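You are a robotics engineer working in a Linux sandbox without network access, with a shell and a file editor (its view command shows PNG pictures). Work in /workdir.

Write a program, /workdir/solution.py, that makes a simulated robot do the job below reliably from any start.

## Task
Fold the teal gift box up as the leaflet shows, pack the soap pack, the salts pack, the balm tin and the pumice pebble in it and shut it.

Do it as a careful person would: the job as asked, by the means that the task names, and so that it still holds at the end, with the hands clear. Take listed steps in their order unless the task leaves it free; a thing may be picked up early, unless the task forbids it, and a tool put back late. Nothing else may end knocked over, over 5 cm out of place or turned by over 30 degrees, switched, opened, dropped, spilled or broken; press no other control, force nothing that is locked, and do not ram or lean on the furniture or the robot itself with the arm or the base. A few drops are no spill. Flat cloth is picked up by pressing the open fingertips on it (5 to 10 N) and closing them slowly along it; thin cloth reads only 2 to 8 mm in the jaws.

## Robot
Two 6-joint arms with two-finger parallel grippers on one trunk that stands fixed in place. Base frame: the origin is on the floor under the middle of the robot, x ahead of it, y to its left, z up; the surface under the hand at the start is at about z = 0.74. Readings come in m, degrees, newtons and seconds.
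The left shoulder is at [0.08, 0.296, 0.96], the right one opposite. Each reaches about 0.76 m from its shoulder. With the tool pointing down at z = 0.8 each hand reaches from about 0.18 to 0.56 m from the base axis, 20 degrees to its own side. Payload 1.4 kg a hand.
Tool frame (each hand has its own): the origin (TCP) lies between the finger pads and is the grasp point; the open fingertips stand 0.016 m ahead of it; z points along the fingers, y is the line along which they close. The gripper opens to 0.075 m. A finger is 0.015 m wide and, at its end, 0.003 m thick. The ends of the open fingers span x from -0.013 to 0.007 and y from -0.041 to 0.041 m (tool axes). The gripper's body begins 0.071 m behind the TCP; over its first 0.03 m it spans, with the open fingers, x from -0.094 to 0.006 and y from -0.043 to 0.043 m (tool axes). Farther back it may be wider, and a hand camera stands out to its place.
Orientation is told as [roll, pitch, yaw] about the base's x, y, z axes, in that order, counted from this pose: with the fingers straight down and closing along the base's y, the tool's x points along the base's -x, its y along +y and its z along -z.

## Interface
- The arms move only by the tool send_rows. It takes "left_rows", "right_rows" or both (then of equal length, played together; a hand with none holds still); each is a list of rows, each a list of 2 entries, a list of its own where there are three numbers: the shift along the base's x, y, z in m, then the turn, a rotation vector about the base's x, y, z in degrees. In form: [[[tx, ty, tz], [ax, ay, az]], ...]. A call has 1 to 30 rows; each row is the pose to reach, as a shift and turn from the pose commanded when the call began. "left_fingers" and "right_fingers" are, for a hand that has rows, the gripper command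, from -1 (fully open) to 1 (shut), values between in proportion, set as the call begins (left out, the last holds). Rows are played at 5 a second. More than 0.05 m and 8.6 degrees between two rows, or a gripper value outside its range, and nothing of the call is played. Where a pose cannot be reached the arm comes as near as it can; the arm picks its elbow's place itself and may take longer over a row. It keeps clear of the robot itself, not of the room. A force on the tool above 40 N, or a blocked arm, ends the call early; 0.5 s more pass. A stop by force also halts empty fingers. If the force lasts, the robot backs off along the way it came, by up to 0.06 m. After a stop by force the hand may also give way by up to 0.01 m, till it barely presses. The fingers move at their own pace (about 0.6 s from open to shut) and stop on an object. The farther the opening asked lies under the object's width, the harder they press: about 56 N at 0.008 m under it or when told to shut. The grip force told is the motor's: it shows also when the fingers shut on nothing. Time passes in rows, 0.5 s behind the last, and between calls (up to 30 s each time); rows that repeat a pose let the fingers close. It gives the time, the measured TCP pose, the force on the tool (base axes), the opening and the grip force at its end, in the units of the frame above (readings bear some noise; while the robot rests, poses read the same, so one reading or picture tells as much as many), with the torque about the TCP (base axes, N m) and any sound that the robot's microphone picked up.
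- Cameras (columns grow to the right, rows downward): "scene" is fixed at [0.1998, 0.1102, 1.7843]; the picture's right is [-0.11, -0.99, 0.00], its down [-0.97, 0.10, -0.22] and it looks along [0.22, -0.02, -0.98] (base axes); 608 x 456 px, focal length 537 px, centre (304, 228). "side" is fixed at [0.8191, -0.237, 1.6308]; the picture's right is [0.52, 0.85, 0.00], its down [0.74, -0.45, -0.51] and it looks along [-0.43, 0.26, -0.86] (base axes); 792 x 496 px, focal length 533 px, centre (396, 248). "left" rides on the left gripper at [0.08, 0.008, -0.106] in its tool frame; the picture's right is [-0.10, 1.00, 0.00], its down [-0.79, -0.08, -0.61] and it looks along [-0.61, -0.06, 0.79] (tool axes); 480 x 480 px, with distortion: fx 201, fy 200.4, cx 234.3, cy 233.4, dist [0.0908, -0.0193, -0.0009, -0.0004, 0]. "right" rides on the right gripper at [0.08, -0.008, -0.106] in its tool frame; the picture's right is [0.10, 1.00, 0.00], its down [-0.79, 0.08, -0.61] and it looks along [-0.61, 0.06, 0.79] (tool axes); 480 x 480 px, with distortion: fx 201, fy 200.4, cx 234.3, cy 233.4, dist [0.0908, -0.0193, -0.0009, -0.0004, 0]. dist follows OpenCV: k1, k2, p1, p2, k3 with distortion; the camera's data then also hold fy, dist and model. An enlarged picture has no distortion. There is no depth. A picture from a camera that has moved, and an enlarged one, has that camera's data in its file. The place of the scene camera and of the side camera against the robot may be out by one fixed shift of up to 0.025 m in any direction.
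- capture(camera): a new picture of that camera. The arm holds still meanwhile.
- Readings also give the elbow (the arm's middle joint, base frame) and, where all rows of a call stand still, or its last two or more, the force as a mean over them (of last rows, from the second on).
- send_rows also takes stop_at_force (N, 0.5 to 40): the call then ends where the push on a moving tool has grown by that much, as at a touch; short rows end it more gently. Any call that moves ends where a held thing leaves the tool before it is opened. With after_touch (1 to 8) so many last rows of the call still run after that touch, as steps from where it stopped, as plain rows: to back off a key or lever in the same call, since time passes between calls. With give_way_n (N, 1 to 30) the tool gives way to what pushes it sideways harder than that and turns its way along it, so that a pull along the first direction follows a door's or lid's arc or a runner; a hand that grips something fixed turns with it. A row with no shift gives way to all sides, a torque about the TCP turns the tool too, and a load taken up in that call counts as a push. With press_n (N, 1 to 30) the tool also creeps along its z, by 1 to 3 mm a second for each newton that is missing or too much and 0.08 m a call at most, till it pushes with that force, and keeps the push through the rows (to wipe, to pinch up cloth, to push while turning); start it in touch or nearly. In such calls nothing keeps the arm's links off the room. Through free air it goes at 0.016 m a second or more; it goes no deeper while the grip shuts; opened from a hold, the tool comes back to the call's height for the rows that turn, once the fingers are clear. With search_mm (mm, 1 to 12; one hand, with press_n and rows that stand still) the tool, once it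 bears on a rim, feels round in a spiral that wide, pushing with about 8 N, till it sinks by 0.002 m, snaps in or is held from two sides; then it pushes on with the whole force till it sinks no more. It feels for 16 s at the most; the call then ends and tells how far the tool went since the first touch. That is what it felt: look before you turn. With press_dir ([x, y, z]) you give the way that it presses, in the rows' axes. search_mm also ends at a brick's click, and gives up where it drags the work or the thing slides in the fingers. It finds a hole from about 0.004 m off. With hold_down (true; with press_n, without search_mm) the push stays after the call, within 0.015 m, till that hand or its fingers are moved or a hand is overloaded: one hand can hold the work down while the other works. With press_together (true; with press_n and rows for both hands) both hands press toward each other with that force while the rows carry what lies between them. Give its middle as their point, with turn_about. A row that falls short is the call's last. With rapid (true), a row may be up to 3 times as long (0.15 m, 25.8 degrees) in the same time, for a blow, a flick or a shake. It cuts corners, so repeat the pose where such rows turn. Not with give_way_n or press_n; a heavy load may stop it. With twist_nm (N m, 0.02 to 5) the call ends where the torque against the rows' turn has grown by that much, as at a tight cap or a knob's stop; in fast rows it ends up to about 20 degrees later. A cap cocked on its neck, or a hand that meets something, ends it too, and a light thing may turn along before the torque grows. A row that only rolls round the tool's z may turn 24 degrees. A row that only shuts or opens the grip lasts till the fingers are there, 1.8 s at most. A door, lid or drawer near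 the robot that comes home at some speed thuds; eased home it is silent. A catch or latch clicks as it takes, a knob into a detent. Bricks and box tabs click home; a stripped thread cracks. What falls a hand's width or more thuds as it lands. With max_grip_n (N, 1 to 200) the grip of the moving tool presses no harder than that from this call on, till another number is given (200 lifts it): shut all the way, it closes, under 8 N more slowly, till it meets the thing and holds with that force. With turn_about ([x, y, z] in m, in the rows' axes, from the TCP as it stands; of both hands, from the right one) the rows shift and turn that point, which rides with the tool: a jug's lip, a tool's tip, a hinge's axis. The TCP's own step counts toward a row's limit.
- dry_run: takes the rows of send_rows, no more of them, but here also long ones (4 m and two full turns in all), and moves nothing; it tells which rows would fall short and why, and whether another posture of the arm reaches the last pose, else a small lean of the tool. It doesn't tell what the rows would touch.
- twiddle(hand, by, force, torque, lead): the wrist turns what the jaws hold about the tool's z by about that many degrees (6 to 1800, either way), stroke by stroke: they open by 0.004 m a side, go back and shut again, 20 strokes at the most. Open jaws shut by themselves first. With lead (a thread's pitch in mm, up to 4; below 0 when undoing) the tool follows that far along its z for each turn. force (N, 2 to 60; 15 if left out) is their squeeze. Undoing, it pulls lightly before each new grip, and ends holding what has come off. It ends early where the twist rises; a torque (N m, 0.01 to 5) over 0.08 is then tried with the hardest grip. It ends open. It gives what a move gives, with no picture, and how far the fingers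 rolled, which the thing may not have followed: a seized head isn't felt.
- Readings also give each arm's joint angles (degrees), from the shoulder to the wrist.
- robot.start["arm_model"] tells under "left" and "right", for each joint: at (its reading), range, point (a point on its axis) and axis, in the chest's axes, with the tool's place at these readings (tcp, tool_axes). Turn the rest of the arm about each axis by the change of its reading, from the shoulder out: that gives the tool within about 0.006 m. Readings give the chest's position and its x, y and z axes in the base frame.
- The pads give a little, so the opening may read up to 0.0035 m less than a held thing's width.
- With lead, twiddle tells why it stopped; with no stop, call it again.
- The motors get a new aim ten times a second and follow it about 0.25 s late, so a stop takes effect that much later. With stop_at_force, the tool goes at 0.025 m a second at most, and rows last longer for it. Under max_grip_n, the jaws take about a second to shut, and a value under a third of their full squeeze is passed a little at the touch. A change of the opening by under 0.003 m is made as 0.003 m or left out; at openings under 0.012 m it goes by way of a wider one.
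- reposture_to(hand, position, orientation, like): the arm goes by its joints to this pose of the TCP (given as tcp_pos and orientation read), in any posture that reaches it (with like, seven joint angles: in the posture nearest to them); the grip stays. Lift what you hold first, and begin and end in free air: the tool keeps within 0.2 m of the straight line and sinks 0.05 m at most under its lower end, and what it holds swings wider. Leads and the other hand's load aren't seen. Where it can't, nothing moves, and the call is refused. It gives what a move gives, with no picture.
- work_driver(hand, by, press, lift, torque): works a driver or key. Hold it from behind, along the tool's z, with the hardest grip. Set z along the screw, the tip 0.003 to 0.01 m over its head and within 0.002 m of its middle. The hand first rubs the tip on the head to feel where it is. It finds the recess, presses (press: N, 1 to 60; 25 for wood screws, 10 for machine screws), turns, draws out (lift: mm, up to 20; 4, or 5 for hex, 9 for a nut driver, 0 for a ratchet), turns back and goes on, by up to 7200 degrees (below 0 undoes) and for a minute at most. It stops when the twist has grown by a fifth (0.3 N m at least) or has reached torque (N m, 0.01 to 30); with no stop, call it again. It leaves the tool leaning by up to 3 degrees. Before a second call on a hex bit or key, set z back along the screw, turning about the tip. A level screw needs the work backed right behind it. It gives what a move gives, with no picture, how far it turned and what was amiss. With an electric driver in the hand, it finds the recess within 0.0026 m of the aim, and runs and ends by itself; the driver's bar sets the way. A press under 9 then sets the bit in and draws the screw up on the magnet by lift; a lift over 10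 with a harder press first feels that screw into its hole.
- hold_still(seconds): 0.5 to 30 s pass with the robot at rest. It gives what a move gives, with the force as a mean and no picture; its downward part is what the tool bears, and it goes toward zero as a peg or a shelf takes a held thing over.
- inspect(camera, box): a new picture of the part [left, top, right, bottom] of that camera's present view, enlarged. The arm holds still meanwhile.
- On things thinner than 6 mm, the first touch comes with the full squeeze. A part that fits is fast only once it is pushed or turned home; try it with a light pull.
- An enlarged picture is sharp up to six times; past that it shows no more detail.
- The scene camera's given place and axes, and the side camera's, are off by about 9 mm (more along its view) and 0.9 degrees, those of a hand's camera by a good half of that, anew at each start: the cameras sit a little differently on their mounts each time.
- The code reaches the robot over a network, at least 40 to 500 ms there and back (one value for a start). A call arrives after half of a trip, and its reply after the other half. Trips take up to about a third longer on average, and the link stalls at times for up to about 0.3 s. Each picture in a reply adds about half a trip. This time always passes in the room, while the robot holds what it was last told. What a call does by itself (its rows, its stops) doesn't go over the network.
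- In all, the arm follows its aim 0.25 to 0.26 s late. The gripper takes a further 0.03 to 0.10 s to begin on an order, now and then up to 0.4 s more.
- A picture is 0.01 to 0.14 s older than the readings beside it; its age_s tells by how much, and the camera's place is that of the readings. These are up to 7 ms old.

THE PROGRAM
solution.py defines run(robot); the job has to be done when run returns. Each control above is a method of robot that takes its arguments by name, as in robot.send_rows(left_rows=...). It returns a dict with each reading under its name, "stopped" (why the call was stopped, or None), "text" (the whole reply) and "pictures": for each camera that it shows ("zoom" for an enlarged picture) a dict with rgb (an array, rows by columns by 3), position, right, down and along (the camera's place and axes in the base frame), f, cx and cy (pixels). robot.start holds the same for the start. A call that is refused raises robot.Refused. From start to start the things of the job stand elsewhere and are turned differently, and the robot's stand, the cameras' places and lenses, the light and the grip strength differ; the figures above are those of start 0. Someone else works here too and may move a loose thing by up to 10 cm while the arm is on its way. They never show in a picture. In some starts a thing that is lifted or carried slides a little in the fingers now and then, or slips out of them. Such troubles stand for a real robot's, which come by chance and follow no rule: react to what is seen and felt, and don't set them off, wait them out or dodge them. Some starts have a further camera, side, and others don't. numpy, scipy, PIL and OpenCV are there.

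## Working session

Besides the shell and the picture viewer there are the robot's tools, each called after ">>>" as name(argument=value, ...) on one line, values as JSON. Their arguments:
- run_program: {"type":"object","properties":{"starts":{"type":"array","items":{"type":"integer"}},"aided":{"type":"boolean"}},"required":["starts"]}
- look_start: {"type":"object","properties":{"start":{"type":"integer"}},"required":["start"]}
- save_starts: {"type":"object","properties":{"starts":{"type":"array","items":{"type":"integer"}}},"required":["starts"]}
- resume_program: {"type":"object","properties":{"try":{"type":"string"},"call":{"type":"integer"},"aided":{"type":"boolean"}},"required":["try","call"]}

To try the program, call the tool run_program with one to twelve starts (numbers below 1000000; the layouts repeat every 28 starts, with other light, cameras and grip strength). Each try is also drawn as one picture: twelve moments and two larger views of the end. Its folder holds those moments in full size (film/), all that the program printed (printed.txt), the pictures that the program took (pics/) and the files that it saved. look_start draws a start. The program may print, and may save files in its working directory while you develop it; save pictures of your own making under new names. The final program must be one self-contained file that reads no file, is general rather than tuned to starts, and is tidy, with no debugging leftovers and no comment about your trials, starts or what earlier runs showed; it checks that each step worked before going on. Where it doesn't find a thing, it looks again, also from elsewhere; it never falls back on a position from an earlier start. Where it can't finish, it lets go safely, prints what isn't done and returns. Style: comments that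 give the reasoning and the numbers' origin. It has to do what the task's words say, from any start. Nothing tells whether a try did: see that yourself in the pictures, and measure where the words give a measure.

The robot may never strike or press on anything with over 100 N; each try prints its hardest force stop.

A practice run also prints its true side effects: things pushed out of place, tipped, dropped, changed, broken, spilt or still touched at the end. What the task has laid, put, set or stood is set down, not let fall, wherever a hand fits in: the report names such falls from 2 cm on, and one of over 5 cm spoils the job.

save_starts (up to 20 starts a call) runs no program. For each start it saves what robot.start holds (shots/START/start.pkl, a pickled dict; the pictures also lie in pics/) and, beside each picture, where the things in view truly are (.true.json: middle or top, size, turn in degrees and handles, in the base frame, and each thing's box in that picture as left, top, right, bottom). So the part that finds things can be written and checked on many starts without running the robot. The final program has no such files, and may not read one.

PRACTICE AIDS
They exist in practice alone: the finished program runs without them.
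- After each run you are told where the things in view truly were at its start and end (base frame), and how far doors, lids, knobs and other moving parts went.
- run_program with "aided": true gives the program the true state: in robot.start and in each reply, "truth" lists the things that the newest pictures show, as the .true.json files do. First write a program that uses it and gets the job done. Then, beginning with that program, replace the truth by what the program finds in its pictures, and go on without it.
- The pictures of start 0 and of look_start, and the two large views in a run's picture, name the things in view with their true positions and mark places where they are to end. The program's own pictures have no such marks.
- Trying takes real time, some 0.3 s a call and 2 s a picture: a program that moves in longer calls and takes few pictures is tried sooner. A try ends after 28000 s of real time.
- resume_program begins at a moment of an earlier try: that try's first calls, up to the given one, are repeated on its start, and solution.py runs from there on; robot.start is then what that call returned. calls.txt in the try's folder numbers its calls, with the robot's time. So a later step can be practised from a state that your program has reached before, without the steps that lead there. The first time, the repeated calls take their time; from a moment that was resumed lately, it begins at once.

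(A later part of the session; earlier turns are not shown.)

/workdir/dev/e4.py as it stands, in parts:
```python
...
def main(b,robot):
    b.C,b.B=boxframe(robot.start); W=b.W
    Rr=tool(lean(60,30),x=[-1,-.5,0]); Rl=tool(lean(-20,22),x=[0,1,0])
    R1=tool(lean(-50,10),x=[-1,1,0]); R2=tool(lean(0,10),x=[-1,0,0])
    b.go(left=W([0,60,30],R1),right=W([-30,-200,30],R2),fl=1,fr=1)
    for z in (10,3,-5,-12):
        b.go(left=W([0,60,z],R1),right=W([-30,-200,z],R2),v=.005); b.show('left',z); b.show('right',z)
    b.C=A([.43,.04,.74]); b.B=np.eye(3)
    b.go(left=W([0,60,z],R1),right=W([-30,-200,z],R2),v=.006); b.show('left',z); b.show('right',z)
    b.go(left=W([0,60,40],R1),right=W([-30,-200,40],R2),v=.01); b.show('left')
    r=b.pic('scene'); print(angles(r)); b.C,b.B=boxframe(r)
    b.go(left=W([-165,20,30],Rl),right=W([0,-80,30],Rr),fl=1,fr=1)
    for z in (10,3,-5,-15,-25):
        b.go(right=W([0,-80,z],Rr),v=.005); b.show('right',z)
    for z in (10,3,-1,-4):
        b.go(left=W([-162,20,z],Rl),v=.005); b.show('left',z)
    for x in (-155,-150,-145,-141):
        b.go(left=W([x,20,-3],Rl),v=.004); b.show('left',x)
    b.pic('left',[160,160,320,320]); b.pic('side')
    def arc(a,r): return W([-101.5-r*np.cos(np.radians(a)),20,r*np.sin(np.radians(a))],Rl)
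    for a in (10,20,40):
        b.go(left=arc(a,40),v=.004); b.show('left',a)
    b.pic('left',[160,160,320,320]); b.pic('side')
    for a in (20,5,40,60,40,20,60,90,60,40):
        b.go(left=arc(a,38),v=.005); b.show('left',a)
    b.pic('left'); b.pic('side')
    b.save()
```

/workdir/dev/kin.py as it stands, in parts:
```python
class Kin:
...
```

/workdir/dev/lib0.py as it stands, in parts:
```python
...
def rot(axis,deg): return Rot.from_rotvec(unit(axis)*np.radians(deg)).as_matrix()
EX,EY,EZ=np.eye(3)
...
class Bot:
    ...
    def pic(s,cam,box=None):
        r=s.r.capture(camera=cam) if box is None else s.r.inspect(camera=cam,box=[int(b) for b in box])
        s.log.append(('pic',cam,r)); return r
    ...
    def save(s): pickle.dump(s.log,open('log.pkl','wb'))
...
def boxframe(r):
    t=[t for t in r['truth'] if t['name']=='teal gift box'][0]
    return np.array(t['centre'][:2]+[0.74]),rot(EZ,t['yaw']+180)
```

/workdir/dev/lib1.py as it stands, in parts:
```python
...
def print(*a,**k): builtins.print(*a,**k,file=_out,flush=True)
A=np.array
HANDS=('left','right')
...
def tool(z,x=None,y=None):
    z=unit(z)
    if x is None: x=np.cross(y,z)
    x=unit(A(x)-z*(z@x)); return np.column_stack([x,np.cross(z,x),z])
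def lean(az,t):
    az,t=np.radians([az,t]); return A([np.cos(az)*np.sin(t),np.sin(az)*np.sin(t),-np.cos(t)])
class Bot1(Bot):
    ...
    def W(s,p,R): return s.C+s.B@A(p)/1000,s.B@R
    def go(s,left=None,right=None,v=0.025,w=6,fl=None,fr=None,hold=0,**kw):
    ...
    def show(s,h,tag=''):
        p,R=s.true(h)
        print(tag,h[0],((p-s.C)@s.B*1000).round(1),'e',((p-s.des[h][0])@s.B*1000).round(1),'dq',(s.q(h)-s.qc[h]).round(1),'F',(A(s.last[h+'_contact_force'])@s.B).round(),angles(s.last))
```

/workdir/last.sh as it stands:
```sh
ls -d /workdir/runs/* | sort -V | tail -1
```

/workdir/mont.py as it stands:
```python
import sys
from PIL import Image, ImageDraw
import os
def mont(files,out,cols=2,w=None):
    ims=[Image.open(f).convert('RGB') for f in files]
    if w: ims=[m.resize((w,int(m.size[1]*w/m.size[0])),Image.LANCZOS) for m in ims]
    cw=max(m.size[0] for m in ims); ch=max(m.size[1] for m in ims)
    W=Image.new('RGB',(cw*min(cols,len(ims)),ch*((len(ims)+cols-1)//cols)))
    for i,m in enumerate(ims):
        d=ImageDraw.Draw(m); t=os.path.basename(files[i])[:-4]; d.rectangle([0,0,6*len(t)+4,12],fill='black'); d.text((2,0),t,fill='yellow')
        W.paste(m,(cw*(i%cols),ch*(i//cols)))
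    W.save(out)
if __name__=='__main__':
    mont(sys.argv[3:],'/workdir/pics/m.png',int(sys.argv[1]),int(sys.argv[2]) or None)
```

>>> run_program(starts=[0], aided=true)

```text
start 0: the program ran to its end; ended at 31 s after 30 calls; force stops 0; side effects: gift box is still touched; picture: runs/009_start0/film.png
truly, at the start (base frame, m): teal gift box middle [0.386, 0.062, 0.741], turned -159.0 degrees; soap pack middle [0.326, 0.433, 0.751], turned -120.0 degrees; teal gift box inside top [0.387, 0.061, 0.743], turned -159.0 degrees; salts pack middle [0.531, -0.302, 0.751], turned -141.0 degrees; balm tin middle [0.316, -0.292, 0.75], turned 1.0 degrees; pumice pebble middle [0.446, 0.416, 0.751], turned 67.0 degrees; teal gift box inner wall middle [0.325, 0.221, 0.741], turned to 0.0 degrees (shut 90.0, open 0.0); teal gift box right back ear middle [0.311, -0.091, 0.741], turned to 0.0 degrees (shut 90.0, open 0.0); teal gift box wall top middle [0.335, 0.196, 0.741], turned to -0.0 degrees (shut 90.0, open 0.0); teal gift box front wall middle [0.344, 0.17, 0.741], turned to -0.0 degrees (shut 90.0, open 0.0); teal gift box right lid wing middle [0.361, -0.194, 0.741], turned to 0.0 degrees (shut 90.0, open 0.0); teal gift box back wall middle [0.428, -0.046, 0.741], turned to -0.0 degrees (shut 90.0, open 0.0); teal gift box right side middle [0.269, 0.017, 0.741], turned to 0.0 degrees (shut 90.0, open 0.0); teal gift box left front ear middle [0.461, 0.217, 0.741], turned to -0.0 degrees (shut 90.0, open 0.0); teal gift box right front ear middle [0.227, 0.126, 0.741], turned to -0.0 degrees (shut 90.0, open 0.0); teal gift box lid middle [0.468, -0.149, 0.741], turned to 0.0 degrees (shut 90.0, open 0.0)
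truly, at the end (base frame, m): teal gift box middle [0.404, 0.059, 0.741], turned -164.0 degrees; soap pack middle [0.326, 0.433, 0.751], turned -120.0 degrees; teal gift box inside top [0.404, 0.057, 0.743], turned -164.0 degrees; salts pack middle [0.531, -0.309, 0.751], turned -147.0 degrees; balm tin middle [0.316, -0.292, 0.75], turned 1.0 degrees; pumice pebble middle [0.446, 0.416, 0.751], turned 67.0 degrees; teal gift box back wall middle [0.436, -0.053, 0.742], turned to 0.0 degrees (shut 90.0, open 0.0); teal gift box right side middle [0.283, 0.023, 0.742], turned to 0.0 degrees (shut 90.0, open 0.0); teal gift box right front ear middle [0.251, 0.136, 0.742], turned to 0.0 degrees (shut 90.0, open 0.0); teal gift box right back ear middle [0.316, -0.087, 0.742], turned to 0.0 degrees (shut 90.0, open 0.0); teal gift box left back ear middle [0.557, -0.017, 0.742], turned to 0.0 degrees (shut 90.0, open 0.0); teal gift box lid middle [0.467, -0.159, 0.742], turned to -0.0 degrees (shut 90.0, open 0.0); teal gift box left side middle [0.525, 0.094, 0.742], turned to 0.0 degrees (shut 90.0, open 0.0); teal gift box right lid wing middle [0.357, -0.194, 0.742], turned to 0.0 degrees (shut 90.0, open 0.0); teal gift box left lid wing middle [0.579, -0.129, 0.742], turned to 0.0 degrees (shut 90.0, open 0.0); teal gift box front wall middle [0.372, 0.17, 0.742], turned to -0.0 degrees (shut 90.0, open 0.0)
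truly, parts that move: teal gift box inner wall turns from 90 (shut) to 0 (open) degrees: 0 at the start, 0 to 0 on the way, 0 at the end; teal gift box right back ear turns from 90 (shut) to 0 (open) degrees: 0 at the start, 0 to 0 on the way, 0 at the end; teal gift box wall top turns from 90 (shut) to 0 (open) degrees: -0 at the start, -0 to -0 on the way, 0 at the end; teal gift box front wall turns from 90 (shut) to 0 (open) degrees: -0 at the start, -0 to -0 on the way, -0 at the end; teal gift box right lid wing turns from 90 (shut) to 0 (open) degrees: 0 at the start, 0 to 0 on the way, 0 at the end; teal gift box back wall turns from 90 (shut) to 0 (open) degrees: -0 at the start, -0 to -0 on the way, 0 at the end; teal gift box right side turns from 90 (shut) to 0 (open) degrees: 0 at the start, 0 to 0 on the way, 0 at the end; teal gift box left front ear turns from 90 (shut) to 0 (open) degrees: -0 at the start, -0 to -0 on the way, 0 at the end
```

```bash
cd /workdir; R=$(./last.sh); cat $R/out.txt; python3 mont.py 3 500 $(ls $R/pics/*.png | tail -6)
```

```text
10 l [-1.3 59.2  9.9] e [-1.3 -0.8 -0.1] dq [-0.2 -1.2 -0.8  1.1  0.2  0.8] F [ 2. -1.  3.] {'box': ([0.386, 0.062, 0.741], -159.0, 0)}
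10 r [ -28.8 -200.6   10.7] e [ 1.2 -0.6  0.7] dq [ 0.2 -1.5 -0.5  0.6  0.7  0.9] F [-1.  1.  3.] {'box': ([0.386, 0.062, 0.741], -159.0, 0)}
3 l [-1.8 59.9  3.6] e [-1.8 -0.1  0.6] dq [-0.2 -1.5 -0.6  1.1  0.2  0.8] F [1. 1. 4.] {'box': ([0.386, 0.062, 0.741], -159.0, 0)}
3 r [ -29.  -200.6    3.6] e [ 1.  -0.6  0.6] dq [ 0.2 -1.6 -0.3  0.4  0.7  0.9] F [1. 0. 2.] {'box': ([0.386, 0.062, 0.741], -159.0, 0)}
-5 l [-1.9 60.1  2.7] e [-1.9  0.1  7.7] dq [-0.2 -2.6 -0.7  2.4  0.2  0.7] F [-0.  1. 10.] {'box': ([0.386, 0.062, 0.741], -159.0, 0)}
-5 r [ -28.2 -200.5    1.9] e [ 1.8 -0.5  6.9] dq [ 0.2 -2.5 -0.5  1.2  0.7  0.9] F [1. 1. 6.] {'box': ([0.386, 0.062, 0.741], -159.0, 0)}
-12 l [-1.8 60.   2.1] e [-1.8  0.  14.1] dq [-0.2 -3.6 -0.9  3.6  0.2  0.7] F [-1.  3. 15.] {'box': ([0.386, 0.062, 0.741], -159.0, 0)}
-12 r [ -27.8 -200.2    1.9] e [ 2.2 -0.2 13.9] dq [ 0.2 -3.4 -0.6  2.3  0.6  0.9] F [-0.  0. 10.] {'box': ([0.386, 0.062, 0.741], -159.0, 0)}
-12 l [-45.4  73.6   0.9] e [-45.4  13.6  12.9] dq [ 0.9 -2.7  1.2  9.9 -0.8  2.3] F [-11.   4.   9.] {'box': ([0.398, 0.056, 0.741], -163.0, 0)}
-12 r [  -3.1 -188.6    3. ] e [26.9 11.4 15. ] dq [ 0.3 -0.1 -1.4 -2.6 -1.2 -0.8] F [8. 2. 2.] {'box': ([0.398, 0.056, 0.741], -163.0, 0)}
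 l [-2.9 56.8 38.6] e [-2.9 -3.2 -1.4] dq [ 0.4  1.6  1.5 -1.6 -0.5  0.6] F [-1. -1. -3.] {'box': ([0.402, 0.054, 0.742], -164.0, 0)}
{'box': ([0.402, 0.054, 0.742], -164.0, 0)}
10 r [  0.7 -78.6  11.4] e [0.7 1.4 1.4] dq [-0.2 -1.6 -0.5  0.6  1.   0.7] F [ 0. -1.  3.] {'box': ([0.402, 0.054, 0.742], -164.0, 0)}
3 r [  0.8 -78.5   4.6] e [0.8 1.5 1.6] dq [-0.2 -1.5 -0.7  0.9  1.   0.7] F [ 0. -1.  5.] {'box': ([0.402, 0.054, 0.741], -164.0, 0)}
-5 r [  0.5 -78.3   3.7] e [0.5 1.7 8.7] dq [-0.2 -2.5 -0.7  1.9  0.9  0.7] F [-1. -1.  8.] {'box': ([0.402, 0.054, 0.741], -164.0, 0)}
-15 r [  2.5 -76.2   3.7] e [ 2.5  3.8 18.7] dq [-0.3 -3.8 -0.8  2.7  0.1  0.7] F [-3. -3. 12.] {'box': ([0.403, 0.057, 0.741], -164.0, 0)}
-25 r [  3.5 -75.1   2.5] e [ 3.5  4.9 27.5] dq [-0.6 -4.9 -0.9  3.5 -1.   0.7] F [-6. -6. 17.] {'box': ([0.404, 0.058, 0.741], -164.0, 0)}
10 l [-160.    19.6   11.7] e [ 2.  -0.4  1.7] dq [ 0.1 -1.6 -0.8  1.2 -0.5  0.7] F [-1. -1.  4.] {'box': ([0.404, 0.058, 0.741], -164.0, 0)}
DRY left hand would fall short: row 1, 2 (row 1: the arm would meet the robot's body; short by 0.003 m and 0.0 degrees; no clear posture reaches the last pose from here; it does with the tool turned by [-4.0, 14.0, -2.0] degrees about the base axes)
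```

```bash
cd /workdir; python3 - <<'E'
s=open('dev/e4.py').read()
a=s.index("    b.go(left=W([0,60,30]"); b=s.index("    b.go(left=W([-165")
s=s[:a]+"""    for z in (-1,-3):
        b.go(left=W([0,60,30],R1),right=W([-30,-200,30],R2),fl=1,fr=1)
        b.go(left=W([0,60,z],R1),right=W([-30,-200,z],R2),v=.006); b.show('left',z); b.show('right',z)
        b.C=A([.44,.05,.74]); b.B=np.eye(3)
        b.go(left=W([0,60,z],R1),right=W([-30,-200,z],R2),v=.006); b.show('left',z); b.show('right',z)
        b.go(left=W([0,60,40],R1),right=W([-30,-200,40],R2),v=.01); b.show('left')
        b.C,b.B=boxframe(b.last)
    b.pic('side')
"""+s[b:]
s=s.replace("(10,3,-5,-15,-25)","(-12,)").replace("(10,3,-1,-4)","(3,-3)")
open('dev/e4.py','w').write(s)
E
cat dev/lib0.py dev/kin.py dev/lib1.py dev/e4.py > solution.py
```

```text
(no output)
```

>>> run_program(starts=[0], aided=true)

```text
start 0: the program ran to its end; ended at 65 s after 65 calls; force stops 0; side effects: gift box is still touched; picture: runs/010_start0/film.png
truly, at the start (base frame, m): teal gift box middle [0.386, 0.062, 0.741], turned -159.0 degrees; soap pack middle [0.326, 0.433, 0.751], turned -120.0 degrees; teal gift box inside top [0.387, 0.061, 0.743], turned -159.0 degrees; salts pack middle [0.531, -0.302, 0.751], turned -141.0 degrees; balm tin middle [0.316, -0.292, 0.75], turned 1.0 degrees; pumice pebble middle [0.446, 0.416, 0.751], turned 67.0 degrees; teal gift box inner wall middle [0.325, 0.221, 0.741], turned to 0.0 degrees (shut 90.0, open 0.0); teal gift box right back ear middle [0.311, -0.091, 0.741], turned to 0.0 degrees (shut 90.0, open 0.0); teal gift box wall top middle [0.335, 0.196, 0.741], turned to -0.0 degrees (shut 90.0, open 0.0); teal gift box front wall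 middle [0.344, 0.17, 0.741], turned to -0.0 degrees (shut 90.0, open 0.0); teal gift box right lid wing middle [0.361, -0.194, 0.741], turned to 0.0 degrees (shut 90.0, open 0.0); teal gift box back wall middle [0.428, -0.046, 0.741], turned to -0.0 degrees (shut 90.0, open 0.0); teal gift box right side middle [0.269, 0.017, 0.741], turned to 0.0 degrees (shut 90.0, open 0.0); teal gift box left front ear middle [0.461, 0.217, 0.741], turned to -0.0 degrees (shut 90.0, open 0.0); teal gift box right front ear middle [0.227, 0.126, 0.741], turned to -0.0 degrees (shut 90.0, open 0.0); teal gift box lid middle [0.468, -0.149, 0.741], turned to 0.0 degrees (shut 90.0, open 0.0)
truly, at the end (base frame, m): teal gift box middle [0.427, 0.061, 0.741], turned -168.0 degrees; soap pack middle [0.326, 0.433, 0.751], turned -120.0 degrees; teal gift box inside top [0.427, 0.059, 0.743], turned -168.0 degrees; salts pack middle [0.531, -0.314, 0.751], turned -154.0 degrees; balm tin middle [0.316, -0.292, 0.75], turned 1.0 degrees; pumice pebble middle [0.446, 0.416, 0.751], turned 67.0 degrees; teal gift box back wall middle [0.45, -0.053, 0.741], turned to 0.0 degrees (shut 90.0, open 0.0); teal gift box right side middle [0.304, 0.035, 0.741], turned to 0.0 degrees (shut 90.0, open 0.0); teal gift box right front ear middle [0.28, 0.151, 0.742], turned to 0.0 degrees (shut 90.0, open 0.0); teal gift box right back ear middle [0.327, -0.077, 0.742], turned to 0.0 degrees (shut 90.0, open 0.0); teal gift box left back ear middle [0.573, -0.027, 0.742], turned to 0.0 degrees (shut 90.0, open 0.0); teal gift box lid middle [0.472, -0.161, 0.741], turned to -0.0 degrees (shut 90.0, open 0.0); teal gift box left side middle [0.55, 0.086, 0.742], turned to 0.0 degrees (shut 90.0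, open 0.0); teal gift box front wall middle [0.404, 0.174, 0.742], turned to 0.0 degrees (shut 90.0, open 0.0); teal gift box right lid wing middle [0.359, -0.187, 0.742], turned to 0.0 degrees (shut 90.0, open 0.0); teal gift box wall top middle [0.398, 0.201, 0.742], turned to 0.0 degrees (shut 90.0, open 0.0)
truly, parts that move: teal gift box inner wall turns from 90 (shut) to 0 (open) degrees: 0 at the start, 0 to 0 on the way, -0 at the end; teal gift box right back ear turns from 90 (shut) to 0 (open) degrees: 0 at the start, 0 to 0 on the way, 0 at the end; teal gift box wall top turns from 90 (shut) to 0 (open) degrees: -0 at the start, -0 to -0 on the way, 0 at the end; teal gift box front wall turns from 90 (shut) to 0 (open) degrees: -0 at the start, -0 to -0 on the way, 0 at the end; teal gift box right lid wing turns from 90 (shut) to 0 (open) degrees: 0 at the start, 0 to 0 on the way, 0 at the end; teal gift box back wall turns from 90 (shut) to 0 (open) degrees: -0 at the start, -0 to -0 on the way, 0 at the end; teal gift box right side turns from 90 (shut) to 0 (open) degrees: 0 at the start, 0 to 0 on the way, 0 at the end; teal gift box left front ear turns from 90 (shut) to 0 (open) degrees: -0 at the start, -0 to -0 on the way, 0 at the end
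```

```bash
cd /workdir; R=$(./last.sh); cat $R/out.txt; python3 mont.py 3 500 $(ls $R/pics/*.png | tail -6)
```

```text
-1 l [-1.6 59.6  3.3] e [-1.6 -0.4  4.3] dq [-0.2 -2.  -0.8  1.9  0.2  0.8] F [ 2. -0.  7.] {'box': ([0.386, 0.062, 0.742], -159.0, 0)}
-1 r [ -29.  -200.6    2.3] e [ 1.  -0.6  3.3] dq [ 0.2 -1.7 -0.8  1.4  0.7  0.9] F [-1.  1.  5.] {'box': ([0.386, 0.062, 0.742], -159.0, 0)}
-1 l [-12.4  61.2   2.7] e [-12.4   1.2   3.7] dq [ 0.8 -1.7  0.8  2.   0.5  1.6] F [-10.   3.   3.] {'box': ([0.413, 0.057, 0.742], -165.0, 0)}
-1 r [ -20.  -197.     3.7] e [10.   3.   4.7] dq [ 0.3  1.1 -0.9 -0.4 -0.8 -1. ] F [ 7.  3. -1.] {'box': ([0.413, 0.057, 0.742], -165.0, 0)}
 l [-3.5 58.6 38.1] e [-3.5 -1.4 -1.9] dq [ 0.6  1.6  1.6 -1.4  0.4  0.8] F [-2. -0. -4.] {'box': ([0.413, 0.057, 0.742], -165.0, 0)}
-3 l [ 0.3 60.6  2.7] e [0.3 0.6 5.7] dq [-0.4 -2.  -1.   2.2 -0.6 -0.8] F [1. 2. 5.] {'box': ([0.413, 0.057, 0.742], -165.0, 0)}
-3 r [ -29.  -201.1    2.1] e [ 1.  -1.1  5.1] dq [ 0.2 -1.9 -1.   1.9  0.8  0.9] F [-1.  1.  5.] {'box': ([0.413, 0.057, 0.742], -165.0, 0)}
-3 l [-16.6  63.1   2.2] e [-16.6   3.1   5.2] dq [ 0.7 -2.   1.   3.   0.2  1.6] F [-10.   3.   5.] {'box': ([0.422, 0.054, 0.741], -168.0, 0)}
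-3 r [ -15.8 -196.8    3.6] e [14.2  3.2  6.6] dq [-0.1  0.9 -1.1 -0.8 -0.4 -1.1] F [ 8.  3. -1.] {'box': ([0.422, 0.054, 0.741], -168.0, 0)}
 l [-2.8 56.3 38.6] e [-2.8 -3.7 -1.4] dq [ 0.7  1.7  1.3 -1.4  0.1  0.8] F [-1. -0. -4.] {'box': ([0.422, 0.054, 0.742], -168.0, 0)}
-12 r [  2.8 -75.8   3.9] e [ 2.8  4.2 15.9] dq [-0.2 -3.2 -1.2  2.5  0.2  0.6] F [-3. -2. 10.] {'box': ([0.423, 0.057, 0.741], -168.0, 0)}
3 l [-163.4   22.4    2.1] e [-1.4  2.4 -0.9] dq [ 0.5 -1.3 -0.4  1.1 -0.4  1. ] F [-1. -2.  4.] {'box': ([0.423, 0.057, 0.741], -168.0, 0)}
-3 l [-162.    20.9    1.9] e [-0.   0.9  4.9] dq [ 0.4 -2.3 -0.6  1.9 -0.4  0.4] F [-2.  2. 10.] {'box': ([0.424, 0.057, 0.741], -168.0, 0)}
-155 l [-160.9   21.6    1.4] e [-5.9  1.6  4.4] dq [ 1.3 -2.3  0.7  2.5  0.8  1.3] F [-7.  7. 10.] {'box': ([0.424, 0.057, 0.741], -168.0, 0)}
-150 l [-160.5   21.2    1.6] e [-10.5   1.2   4.6] dq [ 1.6 -2.4  0.6  3.7 -0.1  1.5] F [-9.  7. 13.] {'box': ([0.424, 0.058, 0.741], -168.0, 0)}
-145 l [-160.    21.4    1.5] e [-15.    1.4   4.5] dq [ 1.9 -2.5  0.6  4.3 -0.9  1.8] F [-10.   6.  13.] {'box': ([0.424, 0.058, 0.741], -168.0, 0)}
-141 l [-159.6   21.6    1.5] e [-18.6   1.6   4.5] dq [ 2.1 -2.7  0.5  4.9 -1.6  2. ] F [-12.   6.  14.] {'box': ([0.424, 0.058, 0.741], -168.0, 0)}
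10 l [-148.6   22.3    4.3] e [-7.7  2.3 -2.6] dq [ 0.4  1.7  0.7  0.5 -1.5  0.8] F [-2. -1. -4.] {'box': ([0.426, 0.059, 0.741], -168.0, 0)}
20 l [-144.1   17.8   13.4] e [-5.  -2.2 -0.3] dq [ 0.5  1.4  0.9 -0.8 -0.9  0.6] F [-2. -1. -4.] {'box': ([0.426, 0.06, 0.741], -168.0, 0)}
40 l [-136.2   18.4   24.6] e [-4.  -1.6 -1.1] dq [ 0.4  1.5  1.  -1.  -0.6  0.7] F [-1.  1. -5.] {'box': ([0.426, 0.06, 0.741], -168.0, 0)}
20 l [-139.6   20.5   10.3] e [-2.4  0.5 -2.7] dq [-0.6 -0.9 -0.9  1.3 -1.  -0.9] F [ 1. -1.  3.] {'box': ([0.426, 0.06, 0.741], -168.0, 0)}
5 l [-139.5   20.6    4.8] e [-0.1  0.6  1.4] dq [-0.5 -1.6 -0.8  1.6 -0.5 -0.9] F [1. 0. 6.] {'box': ([0.426, 0.06, 0.741], -168.0, 0)}
40 l [-131.6   19.7   24.7] e [-1.  -0.3  0.3] dq [ 0.7  1.7  0.9 -1.   1.   0.9] F [-1. -0. -4.] {'box': ([0.427, 0.06, 0.741], -168.0, 0)}
60 l [-121.9   21.1   33.7] e [-1.4  1.1  0.8] dq [ 0.6  1.4  1.2 -0.9  0.9  1. ] F [-2.  1. -5.] {'box': ([0.427, 0.06, 0.741], -168.0, 0)}
40 l [-131.4   22.7   22.7] e [-0.8  2.7 -1.8] dq [-0.5 -1.1 -0.5  1.1 -1.  -1.1] F [1. 1. 3.] {'box': ([0.427, 0.06, 0.741], -168.0, 0)}
20 l [-136.5   22.7   12.2] e [ 0.7  2.7 -0.8] dq [-0.7 -1.2 -0.6  1.2 -0.8 -1. ] F [1. 0. 3.] {'box': ([0.427, 0.06, 0.741], -168.0, 0)}
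60 l [-121.9   20.1   33.6] e [-1.4  0.1  0.7] dq [ 0.7  1.5  1.1 -1.   1.   1. ] F [-1.  0. -5.] {'box': ([0.427, 0.06, 0.741], -168.0, 0)}
90 l [-102.8   19.9   39.5] e [-1.3 -0.1  1.5] dq [ 0.6 -0.4  1.2 -1.   0.8  1. ] F [-3.  4.  0.] {'box': ([0.427, 0.061, 0.741], -168.0, 0)}
60 l [-119.3   17.7   35.7] e [ 1.2 -2.3  2.8] dq [-0.5  1.5 -1.2  1.4 -1.  -0.8] F [ 3. -6. -1.] {'box': ([0.427, 0.061, 0.741], -168.0, 0)}
40 l [-131.    23.    22.4] e [-0.4  3.  -2. ] dq [-0.5 -0.9 -0.7  1.3 -0.8 -1. ] F [2. 0. 3.] {'box': ([0.427, 0.061, 0.741], -168.0, 0)}
```

```bash
cd /workdir
python3 - <<'E'
s=open('dev/lib1.py').read()
s+='''
class Count:
    def __init__(s,r): s._r=r; s.n=0; s.start=r.start
    def __getattr__(s,k):
        f=getattr(s._r,k)
        if k=='Refused': return f
        def g(**kw): s.n+=1; return f(**kw)
        return g
import base64,traceback
def mark(b,name):
    pickle.dump((b.r.n,{k:v for k,v in b.__dict__.items() if k not in('r','log')}|{'cams':{n:{k:v for k,v in c.items() if k!='rgb'} for n,c in b.cams.items()}}),open(f'mark_{name}.pkl','wb')); print('MARK',name,b.r.n)
def run(robot):
    robot=Count(robot)
    if 'STATE' in globals():
        b=Bot1.__new__(Bot1); robot.n,d=pickle.loads(base64.b64decode(STATE)); b.__dict__.update(d); b.r=robot; b.log=[]
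    else: b=Bot1(robot); b.C,b.B=boxframe(robot.start)
    try: main(b)
    except Exception: print(traceback.format_exc()[-400:])
    b.save()
'''
open('dev/lib1.py','w').write(s)
E
cat > b1.sh <<'E'
cd /workdir; cat dev/lib0.py dev/kin.py dev/lib1.py dev/$1.py > solution.py
if [ -n "$2" ]; then echo "STATE='$(base64 -w0 runs/$2*/mark_$3.pkl)'" >> solution.py; grep "MARK $3" runs/$2*/out.txt; fi
E
chmod +x b1.sh
cat > dev/e5.py <<'E'
def main(b):
    W=b.W
    R1=tool(lean(-50,10),x=[-1,1,0]); R2=tool(lean(0,10),x=[-1,0,0])
    for z in (0,0):
        b.go(left=W([0,60,30],R1),right=W([-30,-200,30],R2),fl=1,fr=1)
        b.go(left=W([0,60,z],R1),right=W([-30,-200,z],R2),v=.006)
        b.C=A([.42,.075,.74]); b.B=rot(EZ,-6)
        b.go(left=W([0,60,z],R1),right=W([-30,-200,z],R2),v=.006); b.show('left',z); b.show('right',z)
        b.go(left=W([0,60,40],R1),right=W([-30,-200,40],R2),v=.01)
        b.C,b.B=boxframe(b.last)
    b.pic('side')
    Rr=tool(lean(60,30),x=[-1,-.5,0]); Rl=tool(lean(0,0),x=[0,1,0])
    o=37.5
    b.go(left=W([-154+o,50,30],Rl),right=W([20,-100,30],Rr),fl=-1,fr=1)
    b.go(right=W([20,-100,-12],Rr),v=.006); b.show('right')
    mark(b,'a')
    for z in (5,-3):
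        b.go(left=W([-154+o,50,z],Rl),v=.005); b.show('left',z)
    b.pic('left',[130,160,350,320])
    for x,z in ((-145,-1),(-135,0),(-130,1),(-130,3),(-130,6),(-128,12)):
        b.go(left=W([x+o,50,z],Rl),v=.004); b.show('left',x)
    b.pic('left',[130,160,350,320]); b.pic('side')
    def arc(a,r): return W([o-101.5-r*np.cos(np.radians(a)),50,r*np.sin(np.radians(a))],Rl)
    for a in (35,50):
        b.go(left=arc(a,32),v=.004); b.show('left',a)
    b.pic('left',[130,160,350,320])
    mark(b,'b')
E
./b1.sh e5
```

```text
(no output)
```

>>> run_program(starts=[0], aided=true)

```text
start 0: the program ran to its end; ended at 27 s after 21 calls; force stops 0; side effects: gift box back is still touched; picture: runs/011_start0/film.png
truly, at the start (base frame, m): teal gift box middle [0.386, 0.062, 0.741], turned -159.0 degrees; soap pack middle [0.326, 0.433, 0.751], turned -120.0 degrees; teal gift box inside top [0.387, 0.061, 0.743], turned -159.0 degrees; salts pack middle [0.531, -0.302, 0.751], turned -141.0 degrees; balm tin middle [0.316, -0.292, 0.75], turned 1.0 degrees; pumice pebble middle [0.446, 0.416, 0.751], turned 67.0 degrees; teal gift box inner wall middle [0.325, 0.221, 0.741], turned to 0.0 degrees (shut 90.0, open 0.0); teal gift box right back ear middle [0.311, -0.091, 0.741], turned to 0.0 degrees (shut 90.0, open 0.0); teal gift box wall top middle [0.335, 0.196, 0.741], turned to -0.0 degrees (shut 90.0, open 0.0); teal gift box front wall middle [0.344, 0.17, 0.741], turned to -0.0 degrees (shut 90.0, open 0.0); teal gift box right lid wing middle [0.361, -0.194, 0.741], turned to 0.0 degrees (shut 90.0, open 0.0); teal gift box back wall middle [0.428, -0.046, 0.741], turned to -0.0 degrees (shut 90.0, open 0.0); teal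 gift box right side middle [0.269, 0.017, 0.741], turned to 0.0 degrees (shut 90.0, open 0.0); teal gift box left front ear middle [0.461, 0.217, 0.741], turned to -0.0 degrees (shut 90.0, open 0.0); teal gift box right front ear middle [0.227, 0.126, 0.741], turned to -0.0 degrees (shut 90.0, open 0.0); teal gift box lid middle [0.468, -0.149, 0.741], turned to 0.0 degrees (shut 90.0, open 0.0)
truly, at the end (base frame, m): teal gift box middle [0.415, 0.07, 0.741], turned -169.0 degrees; soap pack middle [0.326, 0.433, 0.751], turned -120.0 degrees; teal gift box inside top [0.415, 0.068, 0.743], turned -169.0 degrees; salts pack middle [0.531, -0.303, 0.751], turned -142.0 degrees; balm tin middle [0.316, -0.292, 0.75], turned 1.0 degrees; pumice pebble middle [0.446, 0.416, 0.751], turned 67.0 degrees; teal gift box back wall middle [0.438, -0.044, 0.741], turned to -0.0 degrees (shut 90.0, open 0.0); teal gift box right side middle [0.292, 0.045, 0.742], turned to 0.0 degrees (shut 90.0, open 0.0); teal gift box right front ear middle [0.269, 0.16, 0.742], turned to 0.0 degrees (shut 90.0, open 0.0); teal gift box left back ear middle [0.561, -0.018, 0.742], turned to 0.0 degrees (shut 90.0, open 0.0); teal gift box lid middle [0.46, -0.152, 0.741], turned to 0.0 degrees (shut 90.0, open 0.0); teal gift box front wall middle [0.392, 0.183, 0.742], turned to 0.0 degrees (shut 90.0, open 0.0); teal gift box right back ear middle [0.315, -0.068, 0.742], turned to 0.0 degrees (shut 90.0, open 0.0); teal gift box wall top middle [0.387, 0.21, 0.742], turned to -0.0 degrees (shut 90.0, open 0.0); teal gift box left side middle [0.538, 0.095, 0.742], turned to 0.0 degrees (shut 90.0, open 0.0); teal gift box left lid wing middle [0.574, -0.132, 0.742], turned to 0.0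 degrees (shut 90.0, open 0.0)
truly, parts that move: teal gift box inner wall turns from 90 (shut) to 0 (open) degrees: 0 at the start, 0 to 0 on the way, -0 at the end; teal gift box right back ear turns from 90 (shut) to 0 (open) degrees: 0 at the start, 0 to 0 on the way, 0 at the end; teal gift box wall top turns from 90 (shut) to 0 (open) degrees: -0 at the start, -0 to -0 on the way, -0 at the end; teal gift box front wall turns from 90 (shut) to 0 (open) degrees: -0 at the start, -0 to -0 on the way, 0 at the end; teal gift box right lid wing turns from 90 (shut) to 0 (open) degrees: 0 at the start, 0 to 0 on the way, 0 at the end; teal gift box back wall turns from 90 (shut) to 0 (open) degrees: -0 at the start, -0 to -0 on the way, -0 at the end; teal gift box right side turns from 90 (shut) to 0 (open) degrees: 0 at the start, 0 to 0 on the way, 0 at the end; teal gift box left front ear turns from 90 (shut) to 0 (open) degrees: -0 at the start, -0 to -0 on the way, 0 at the end
```

```bash
cd /workdir; R=$(./last.sh); cat $R/out.txt; python3 mont.py 3 400 $(ls $R/pics/*zoom.png | tail -6)
```

```text
0 l [-8.8 56.3  3. ] e [-8.8 -3.7  3. ] dq [ 0.8 -1.9  1.1  0.6  0.   2. ] F [-10.   1.   4.] {'box': ([0.407, 0.068, 0.741], -165.0, 0)}
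0 r [ -21.9 -196.2    3.8] e [8.1 3.8 3.8] dq [-0.3  1.5 -1.4  0.4 -0.3 -1.4] F [ 6.  2. -1.] {'box': ([0.407, 0.068, 0.741], -165.0, 0)}
0 l [-7.5 57.7  3.1] e [-7.5 -2.3  3.1] dq [ 0.6 -1.8  0.9  0.7  0.   1.5] F [-9.  1.  3.] {'box': ([0.415, 0.07, 0.742], -169.0, 0)}
0 r [ -23.  -196.4    3.7] e [7.  3.6 3.7] dq [-0.3  1.4 -1.2  0.4 -0.4 -1.1] F [ 7.  4. -2.] {'box': ([0.415, 0.07, 0.742], -169.0, 0)}
 r [ 21.4 -98.7   3.6] e [ 1.4  1.3 15.6] dq [ 0.2 -3.1 -1.3  3.1 -0.2  0.7] F [-3. -2. 10.] {'box': ([0.415, 0.07, 0.741], -169.0, 0)}
c.items() if k!='rgb'} for n,c in b.cams.items()}}),open(f'mark_{name}.pkl','wb')); print('MARK',name,b.r.n)
    ~~~~~~~~~~~^^^^^^^^^^^^^^^^^^^^^^^^^^^^^^^^^^^^^^^^^^^^^^^^^^^^^^^^^^^^^^^^^^^^^^^^^^^^^^^^^^^^^^^^^^^^^^^^^^^^^^^^^^^^^^^^^^^^^^^^^^^^^^^^^^^^^^^^^^^^^^^^^^^^^^^^^^^^^^^^^^^^^^^^^^^^^^^^
_pickle.PicklingError: Can't pickle <class '<run_path>.Kin'>: import of module '<run_path>' failed
ls: cannot access '/workdir/runs/011_start0/pics/*zoom.png': No such file or directory
Traceback (most recent call last):
  File "/workdir/mont.py", line 14, in <module>
    mont(sys.argv[3:],'/workdir/pics/m.png',int(sys.argv[1]),int(sys.argv[2]) or None)
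    ~~~~^^^^^^^^^^^^^^^^^^^^^^^^^^^^^^^^^^^^^^^^^^^^^^^^^^^^^^^^^^^^^^^^^^^^^^^^^^^^^^
  File "/workdir/mont.py", line 7, in mont
    cw=max(m.size[0] for m in ims); ch=max(m.size[1] for m in ims)
ValueError: max() iterable argument is empty
```

View /workdir/pics/m.png

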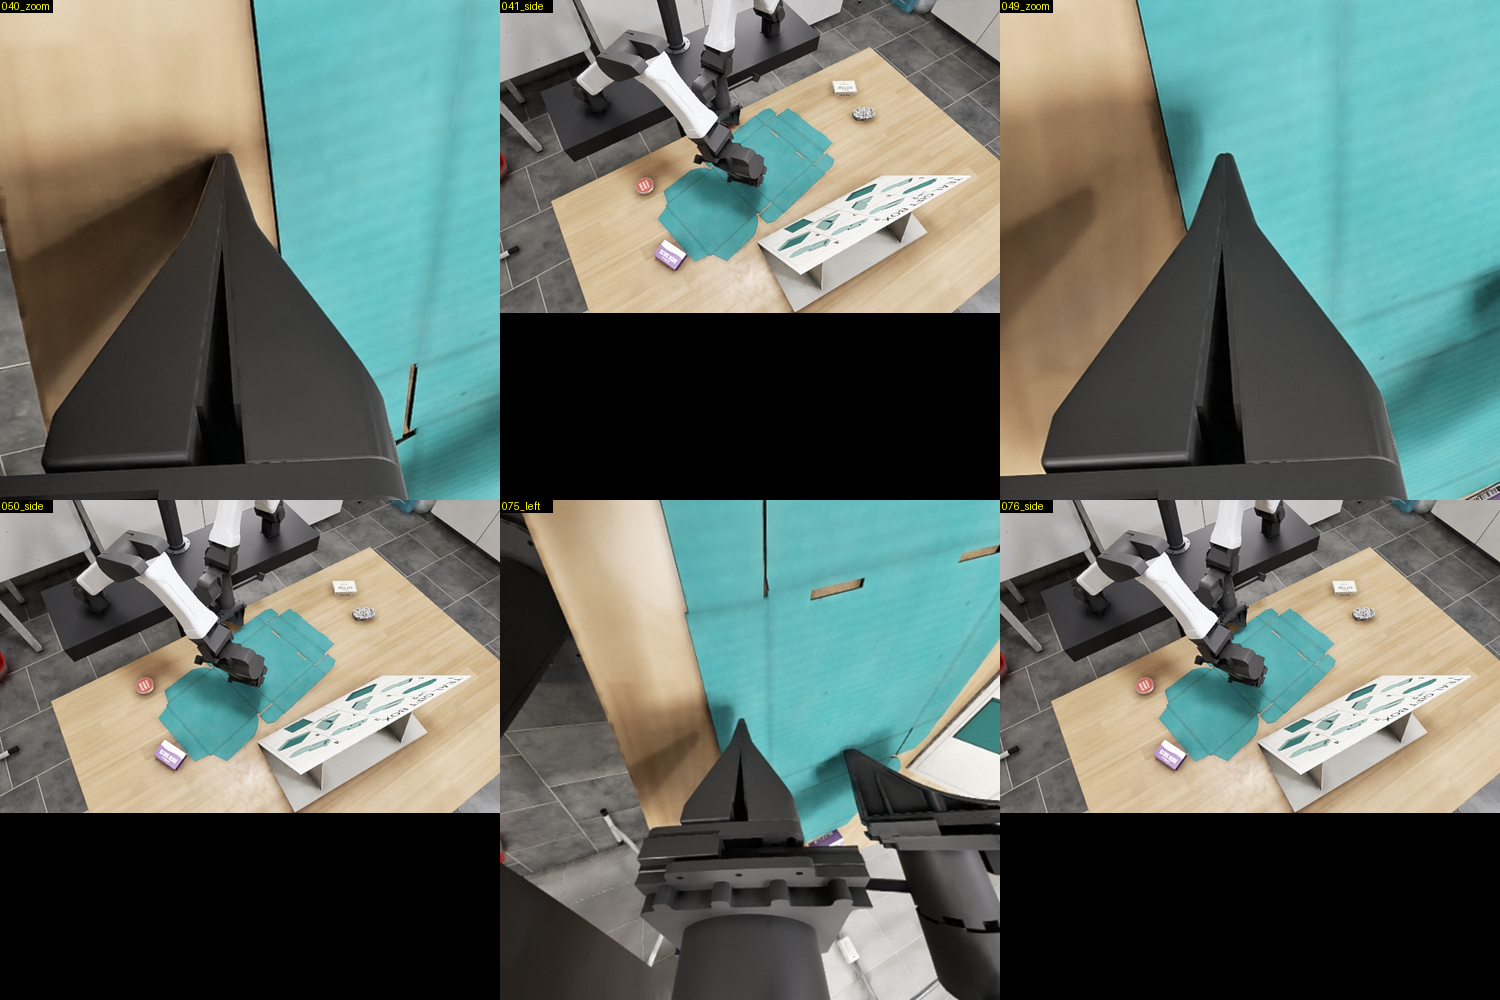

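```bash
cd /workdir; python3 - <<'E'
s=open('dev/lib1.py').read()
s=s.replace("if k not in('r','log')}|{","if k not in('r','log')}|{'K':{h:k.__dict__ for h,k in b.K.items()},")
s=s.replace("b.r=robot; b.log=[]\n","b.r=robot; b.log=[]\n        for h in HANDS: k=Kin.__new__(Kin); k.__dict__.update(b.K[h]); b.K[h]=k\n")
s+='''
def fin(p,R,y): return A(p,float)-R[:,1]*y,R
'''
open('dev/lib1.py','w').write(s)
s=open('dev/e5.py').read()
s=s.replace("Rl=tool(lean(0,0),x=[0,1,0])","Rl=tool(lean(0,10),x=[0,1,0]); F=lambda x,z: W(*fin([x,50,z],Rl,-37.5))")
s=s.replace("W([-154+o,50,30],Rl)","F(-154,30)").replace("W([-154+o,50,z],Rl)","F(-154,z)").replace("W([x+o,50,z],Rl)","F(x,z)")
s=s.replace("W([o-101.5-r*np.cos(np.radians(a)),50,r*np.sin(np.radians(a))],Rl)","F(-101.5-r*np.cos(np.radians(a)),r*np.sin(np.radians(a)))")
open('dev/e5.py','w').write(s)
E
./b1.sh e5
```

```text
(no output)
```

>>> run_program(starts=[0], aided=true)

```text
start 0: the program ran to its end; ended at 46 s after 45 calls; force stops 0; side effects: gift box back is still touched; picture: runs/012_start0/film.png
truly, at the start (base frame, m): teal gift box middle [0.386, 0.062, 0.741], turned -159.0 degrees; soap pack middle [0.326, 0.433, 0.751], turned -120.0 degrees; teal gift box inside top [0.387, 0.061, 0.743], turned -159.0 degrees; salts pack middle [0.531, -0.302, 0.751], turned -141.0 degrees; balm tin middle [0.316, -0.292, 0.75], turned 1.0 degrees; pumice pebble middle [0.446, 0.416, 0.751], turned 67.0 degrees; teal gift box inner wall middle [0.325, 0.221, 0.741], turned to 0.0 degrees (shut 90.0, open 0.0); teal gift box right back ear middle [0.311, -0.091, 0.741], turned to 0.0 degrees (shut 90.0, open 0.0); teal gift box wall top middle [0.335, 0.196, 0.741], turned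 to -0.0 degrees (shut 90.0, open 0.0); teal gift box front wall middle [0.344, 0.17, 0.741], turned to -0.0 degrees (shut 90.0, open 0.0); teal gift box right lid wing middle [0.361, -0.194, 0.741], turned to 0.0 degrees (shut 90.0, open 0.0); teal gift box back wall middle [0.428, -0.046, 0.741], turned to -0.0 degrees (shut 90.0, open 0.0); teal gift box right side middle [0.269, 0.017, 0.741], turned to 0.0 degrees (shut 90.0, open 0.0); teal gift box left front ear middle [0.461, 0.217, 0.741], turned to -0.0 degrees (shut 90.0, open 0.0); teal gift box right front ear middle [0.227, 0.126, 0.741], turned to -0.0 degrees (shut 90.0, open 0.0); teal gift box lid middle [0.468, -0.149, 0.741], turned to 0.0 degrees (shut 90.0, open 0.0)
truly, at the end (base frame, m): teal gift box middle [0.424, 0.076, 0.741], turned -170.0 degrees; soap pack middle [0.326, 0.433, 0.751], turned -120.0 degrees; teal gift box inside top [0.425, 0.074, 0.743], turned -170.0 degrees; salts pack middle [0.531, -0.304, 0.751], turned -142.0 degrees; balm tin middle [0.316, -0.292, 0.75], turned 1.0 degrees; pumice pebble middle [0.446, 0.416, 0.751], turned 67.0 degrees; teal gift box back wall middle [0.444, -0.039, 0.741], turned to -0.0 degrees (shut 90.0, open 0.0); teal gift box right side middle [0.301, 0.054, 0.742], turned to 0.1 degrees (shut 90.0, open 0.0); teal gift box right front ear middle [0.281, 0.17, 0.742], turned to 0.0 degrees (shut 90.0, open 0.0); teal gift box left back ear middle [0.568, -0.017, 0.742], turned to 0.1 degrees (shut 90.0, open 0.0); teal gift box lid middle [0.463, -0.147, 0.741], turned to 0.0 degrees (shut 90.0, open 0.0); teal gift box front wall middle [0.405, 0.19, 0.742], turned to 0.0 degrees (shut 90.0, open 0.0); teal gift box right back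 ear middle [0.32, -0.059, 0.742], turned to 0.1 degrees (shut 90.0, open 0.0); teal gift box wall top middle [0.4, 0.217, 0.742], turned to -0.0 degrees (shut 90.0, open 0.0); teal gift box left side middle [0.548, 0.097, 0.742], turned to 0.0 degrees (shut 90.0, open 0.0); teal gift box left lid wing middle [0.577, -0.131, 0.742], turned to 0.0 degrees (shut 90.0, open 0.0)
truly, parts that move: teal gift box inner wall turns from 90 (shut) to 0 (open) degrees: 0 at the start, 0 to 0 on the way, -0 at the end; teal gift box right back ear turns from 90 (shut) to 0 (open) degrees: 0 at the start, 0 to 0.1 on the way, 0.1 at the end; teal gift box wall top turns from 90 (shut) to 0 (open) degrees: -0 at the start, -0 to -0 on the way, -0 at the end; teal gift box front wall turns from 90 (shut) to 0 (open) degrees: -0 at the start, -0 to -0 on the way, 0 at the end; teal gift box right lid wing turns from 90 (shut) to 0 (open) degrees: 0 at the start, 0 to 0 on the way, 0 at the end; teal gift box back wall turns from 90 (shut) to 0 (open) degrees: -0 at the start, -0 to -0 on the way, -0 at the end; teal gift box right side turns from 90 (shut) to 0 (open) degrees: 0 at the start, 0 to 0.1 on the way, 0.1 at the end; teal gift box left front ear turns from 90 (shut) to 0 (open) degrees: -0 at the start, -0 to -0 on the way, 0 at the end
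```

```bash
cd /workdir; R=$(./last.sh); cat $R/out.txt; python3 mont.py 3 400 $(ls $R/pics/*zoom.png | tail -6)
```

```text
0 l [-9.  56.7  3. ] e [-9.  -3.3  3. ] dq [ 0.8 -1.9  1.1  0.7  0.   1.6] F [-10.   1.   3.] {'box': ([0.41, 0.068, 0.742], -166.0, 0)}
0 r [ -22.3 -196.3    3.4] e [7.7 3.7 3.4] dq [-0.5  1.4 -1.1  0.1 -0.7 -1.2] F [ 7.  3. -2.] {'box': ([0.41, 0.068, 0.742], -166.0, 0)}
0 l [-8.1 57.9  3. ] e [-8.1 -2.1  3. ] dq [ 0.6 -1.9  1.1  0.6  0.   1.5] F [-9.  1.  3.] {'box': ([0.416, 0.07, 0.742], -169.0, 0)}
0 r [ -23.3 -195.9    3.7] e [6.7 4.1 3.7] dq [-0.2  1.4 -1.2  0.4 -0.4 -1.2] F [ 6.  4. -2.] {'box': ([0.416, 0.07, 0.742], -169.0, 0)}
 r [ 22.  -98.6   3.3] e [ 2.   1.4 15.3] dq [ 0.  -3.1 -0.8  2.4 -0.6  0.8] F [-1. -2. 10.] {'box': ([0.416, 0.071, 0.741], -169.0, 0)}
MARK a 21
5 l [-117.8   50.9   11.2] e [-0.7  0.9 -0.3] dq [-0.3 -1.  -1.   1.5 -0.7 -0.5] F [ 1. -1.  3.] {'box': ([0.416, 0.071, 0.741], -169.0, 0)}
-3 l [-118.1   50.3    6.9] e [-1.   0.3  3.4] dq [-0.2 -1.7 -1.1  2.2 -0.7 -0.5] F [1. 1. 9.] {'box': ([0.416, 0.071, 0.741], -169.0, 0)}
-145 l [-115.7   52.2    6.1] e [-7.6  2.2  0.6] dq [ 1.1 -1.4  0.8  0.6 -0.9  1.3] F [-6.  5.  5.] {'box': ([0.417, 0.071, 0.741], -169.0, 0)}
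-135 l [-111.    53.4    5.3] e [-13.    3.4  -1.2] dq [ 0.8 -1.2  0.9  1.2 -1.9  1.5] F [-6.  4.  4.] {'box': ([0.418, 0.072, 0.741], -169.0, 0)}
-130 l [-107.1   55.3    5. ] e [-14.    5.3  -2.5] dq [ 0.9 -1.2  1.2  1.1 -1.6  1.3] F [-6.  5.  2.] {'box': ([0.421, 0.074, 0.741], -170.0, 0)}
-130 l [-104.    56.1    6.4] e [-10.9   6.1  -3.1] dq [ 0.4  1.4  1.2  0.8 -1.6  0.7] F [-3.  1. -5.] {'box': ([0.423, 0.075, 0.742], -170.0, 0)}
-130 l [-102.6   55.1    9. ] e [-9.5  5.1 -3.5] dq [ 0.4  2.1  1.   0.6 -1.4  0.7] F [-2.  1. -4.] {'box': ([0.424, 0.075, 0.742], -170.0, 0)}
-128 l [-94.8  50.1  19. ] e [-3.8  0.1  0.5] dq [ 0.4  1.3  1.1 -0.6 -0.4  0.5] F [-1. -1. -5.] {'box': ([0.424, 0.075, 0.741], -170.0, 0)}
35 l [-93.4  49.1  25.4] e [-2.6 -0.9  0.5] dq [ 0.4  1.3  1.2 -1.  -0.4  0.4] F [-2.  1. -4.] {'box': ([0.424, 0.076, 0.741], -170.0, 0)}
50 l [-89.4  48.8  30.2] e [-4.3 -1.2 -0.9] dq [ 0.7  1.5  1.2 -1.  -0.1  0.7] F [-2.  0. -4.] {'box': ([0.424, 0.076, 0.741], -170.0, 0)}
MARK b 45
```

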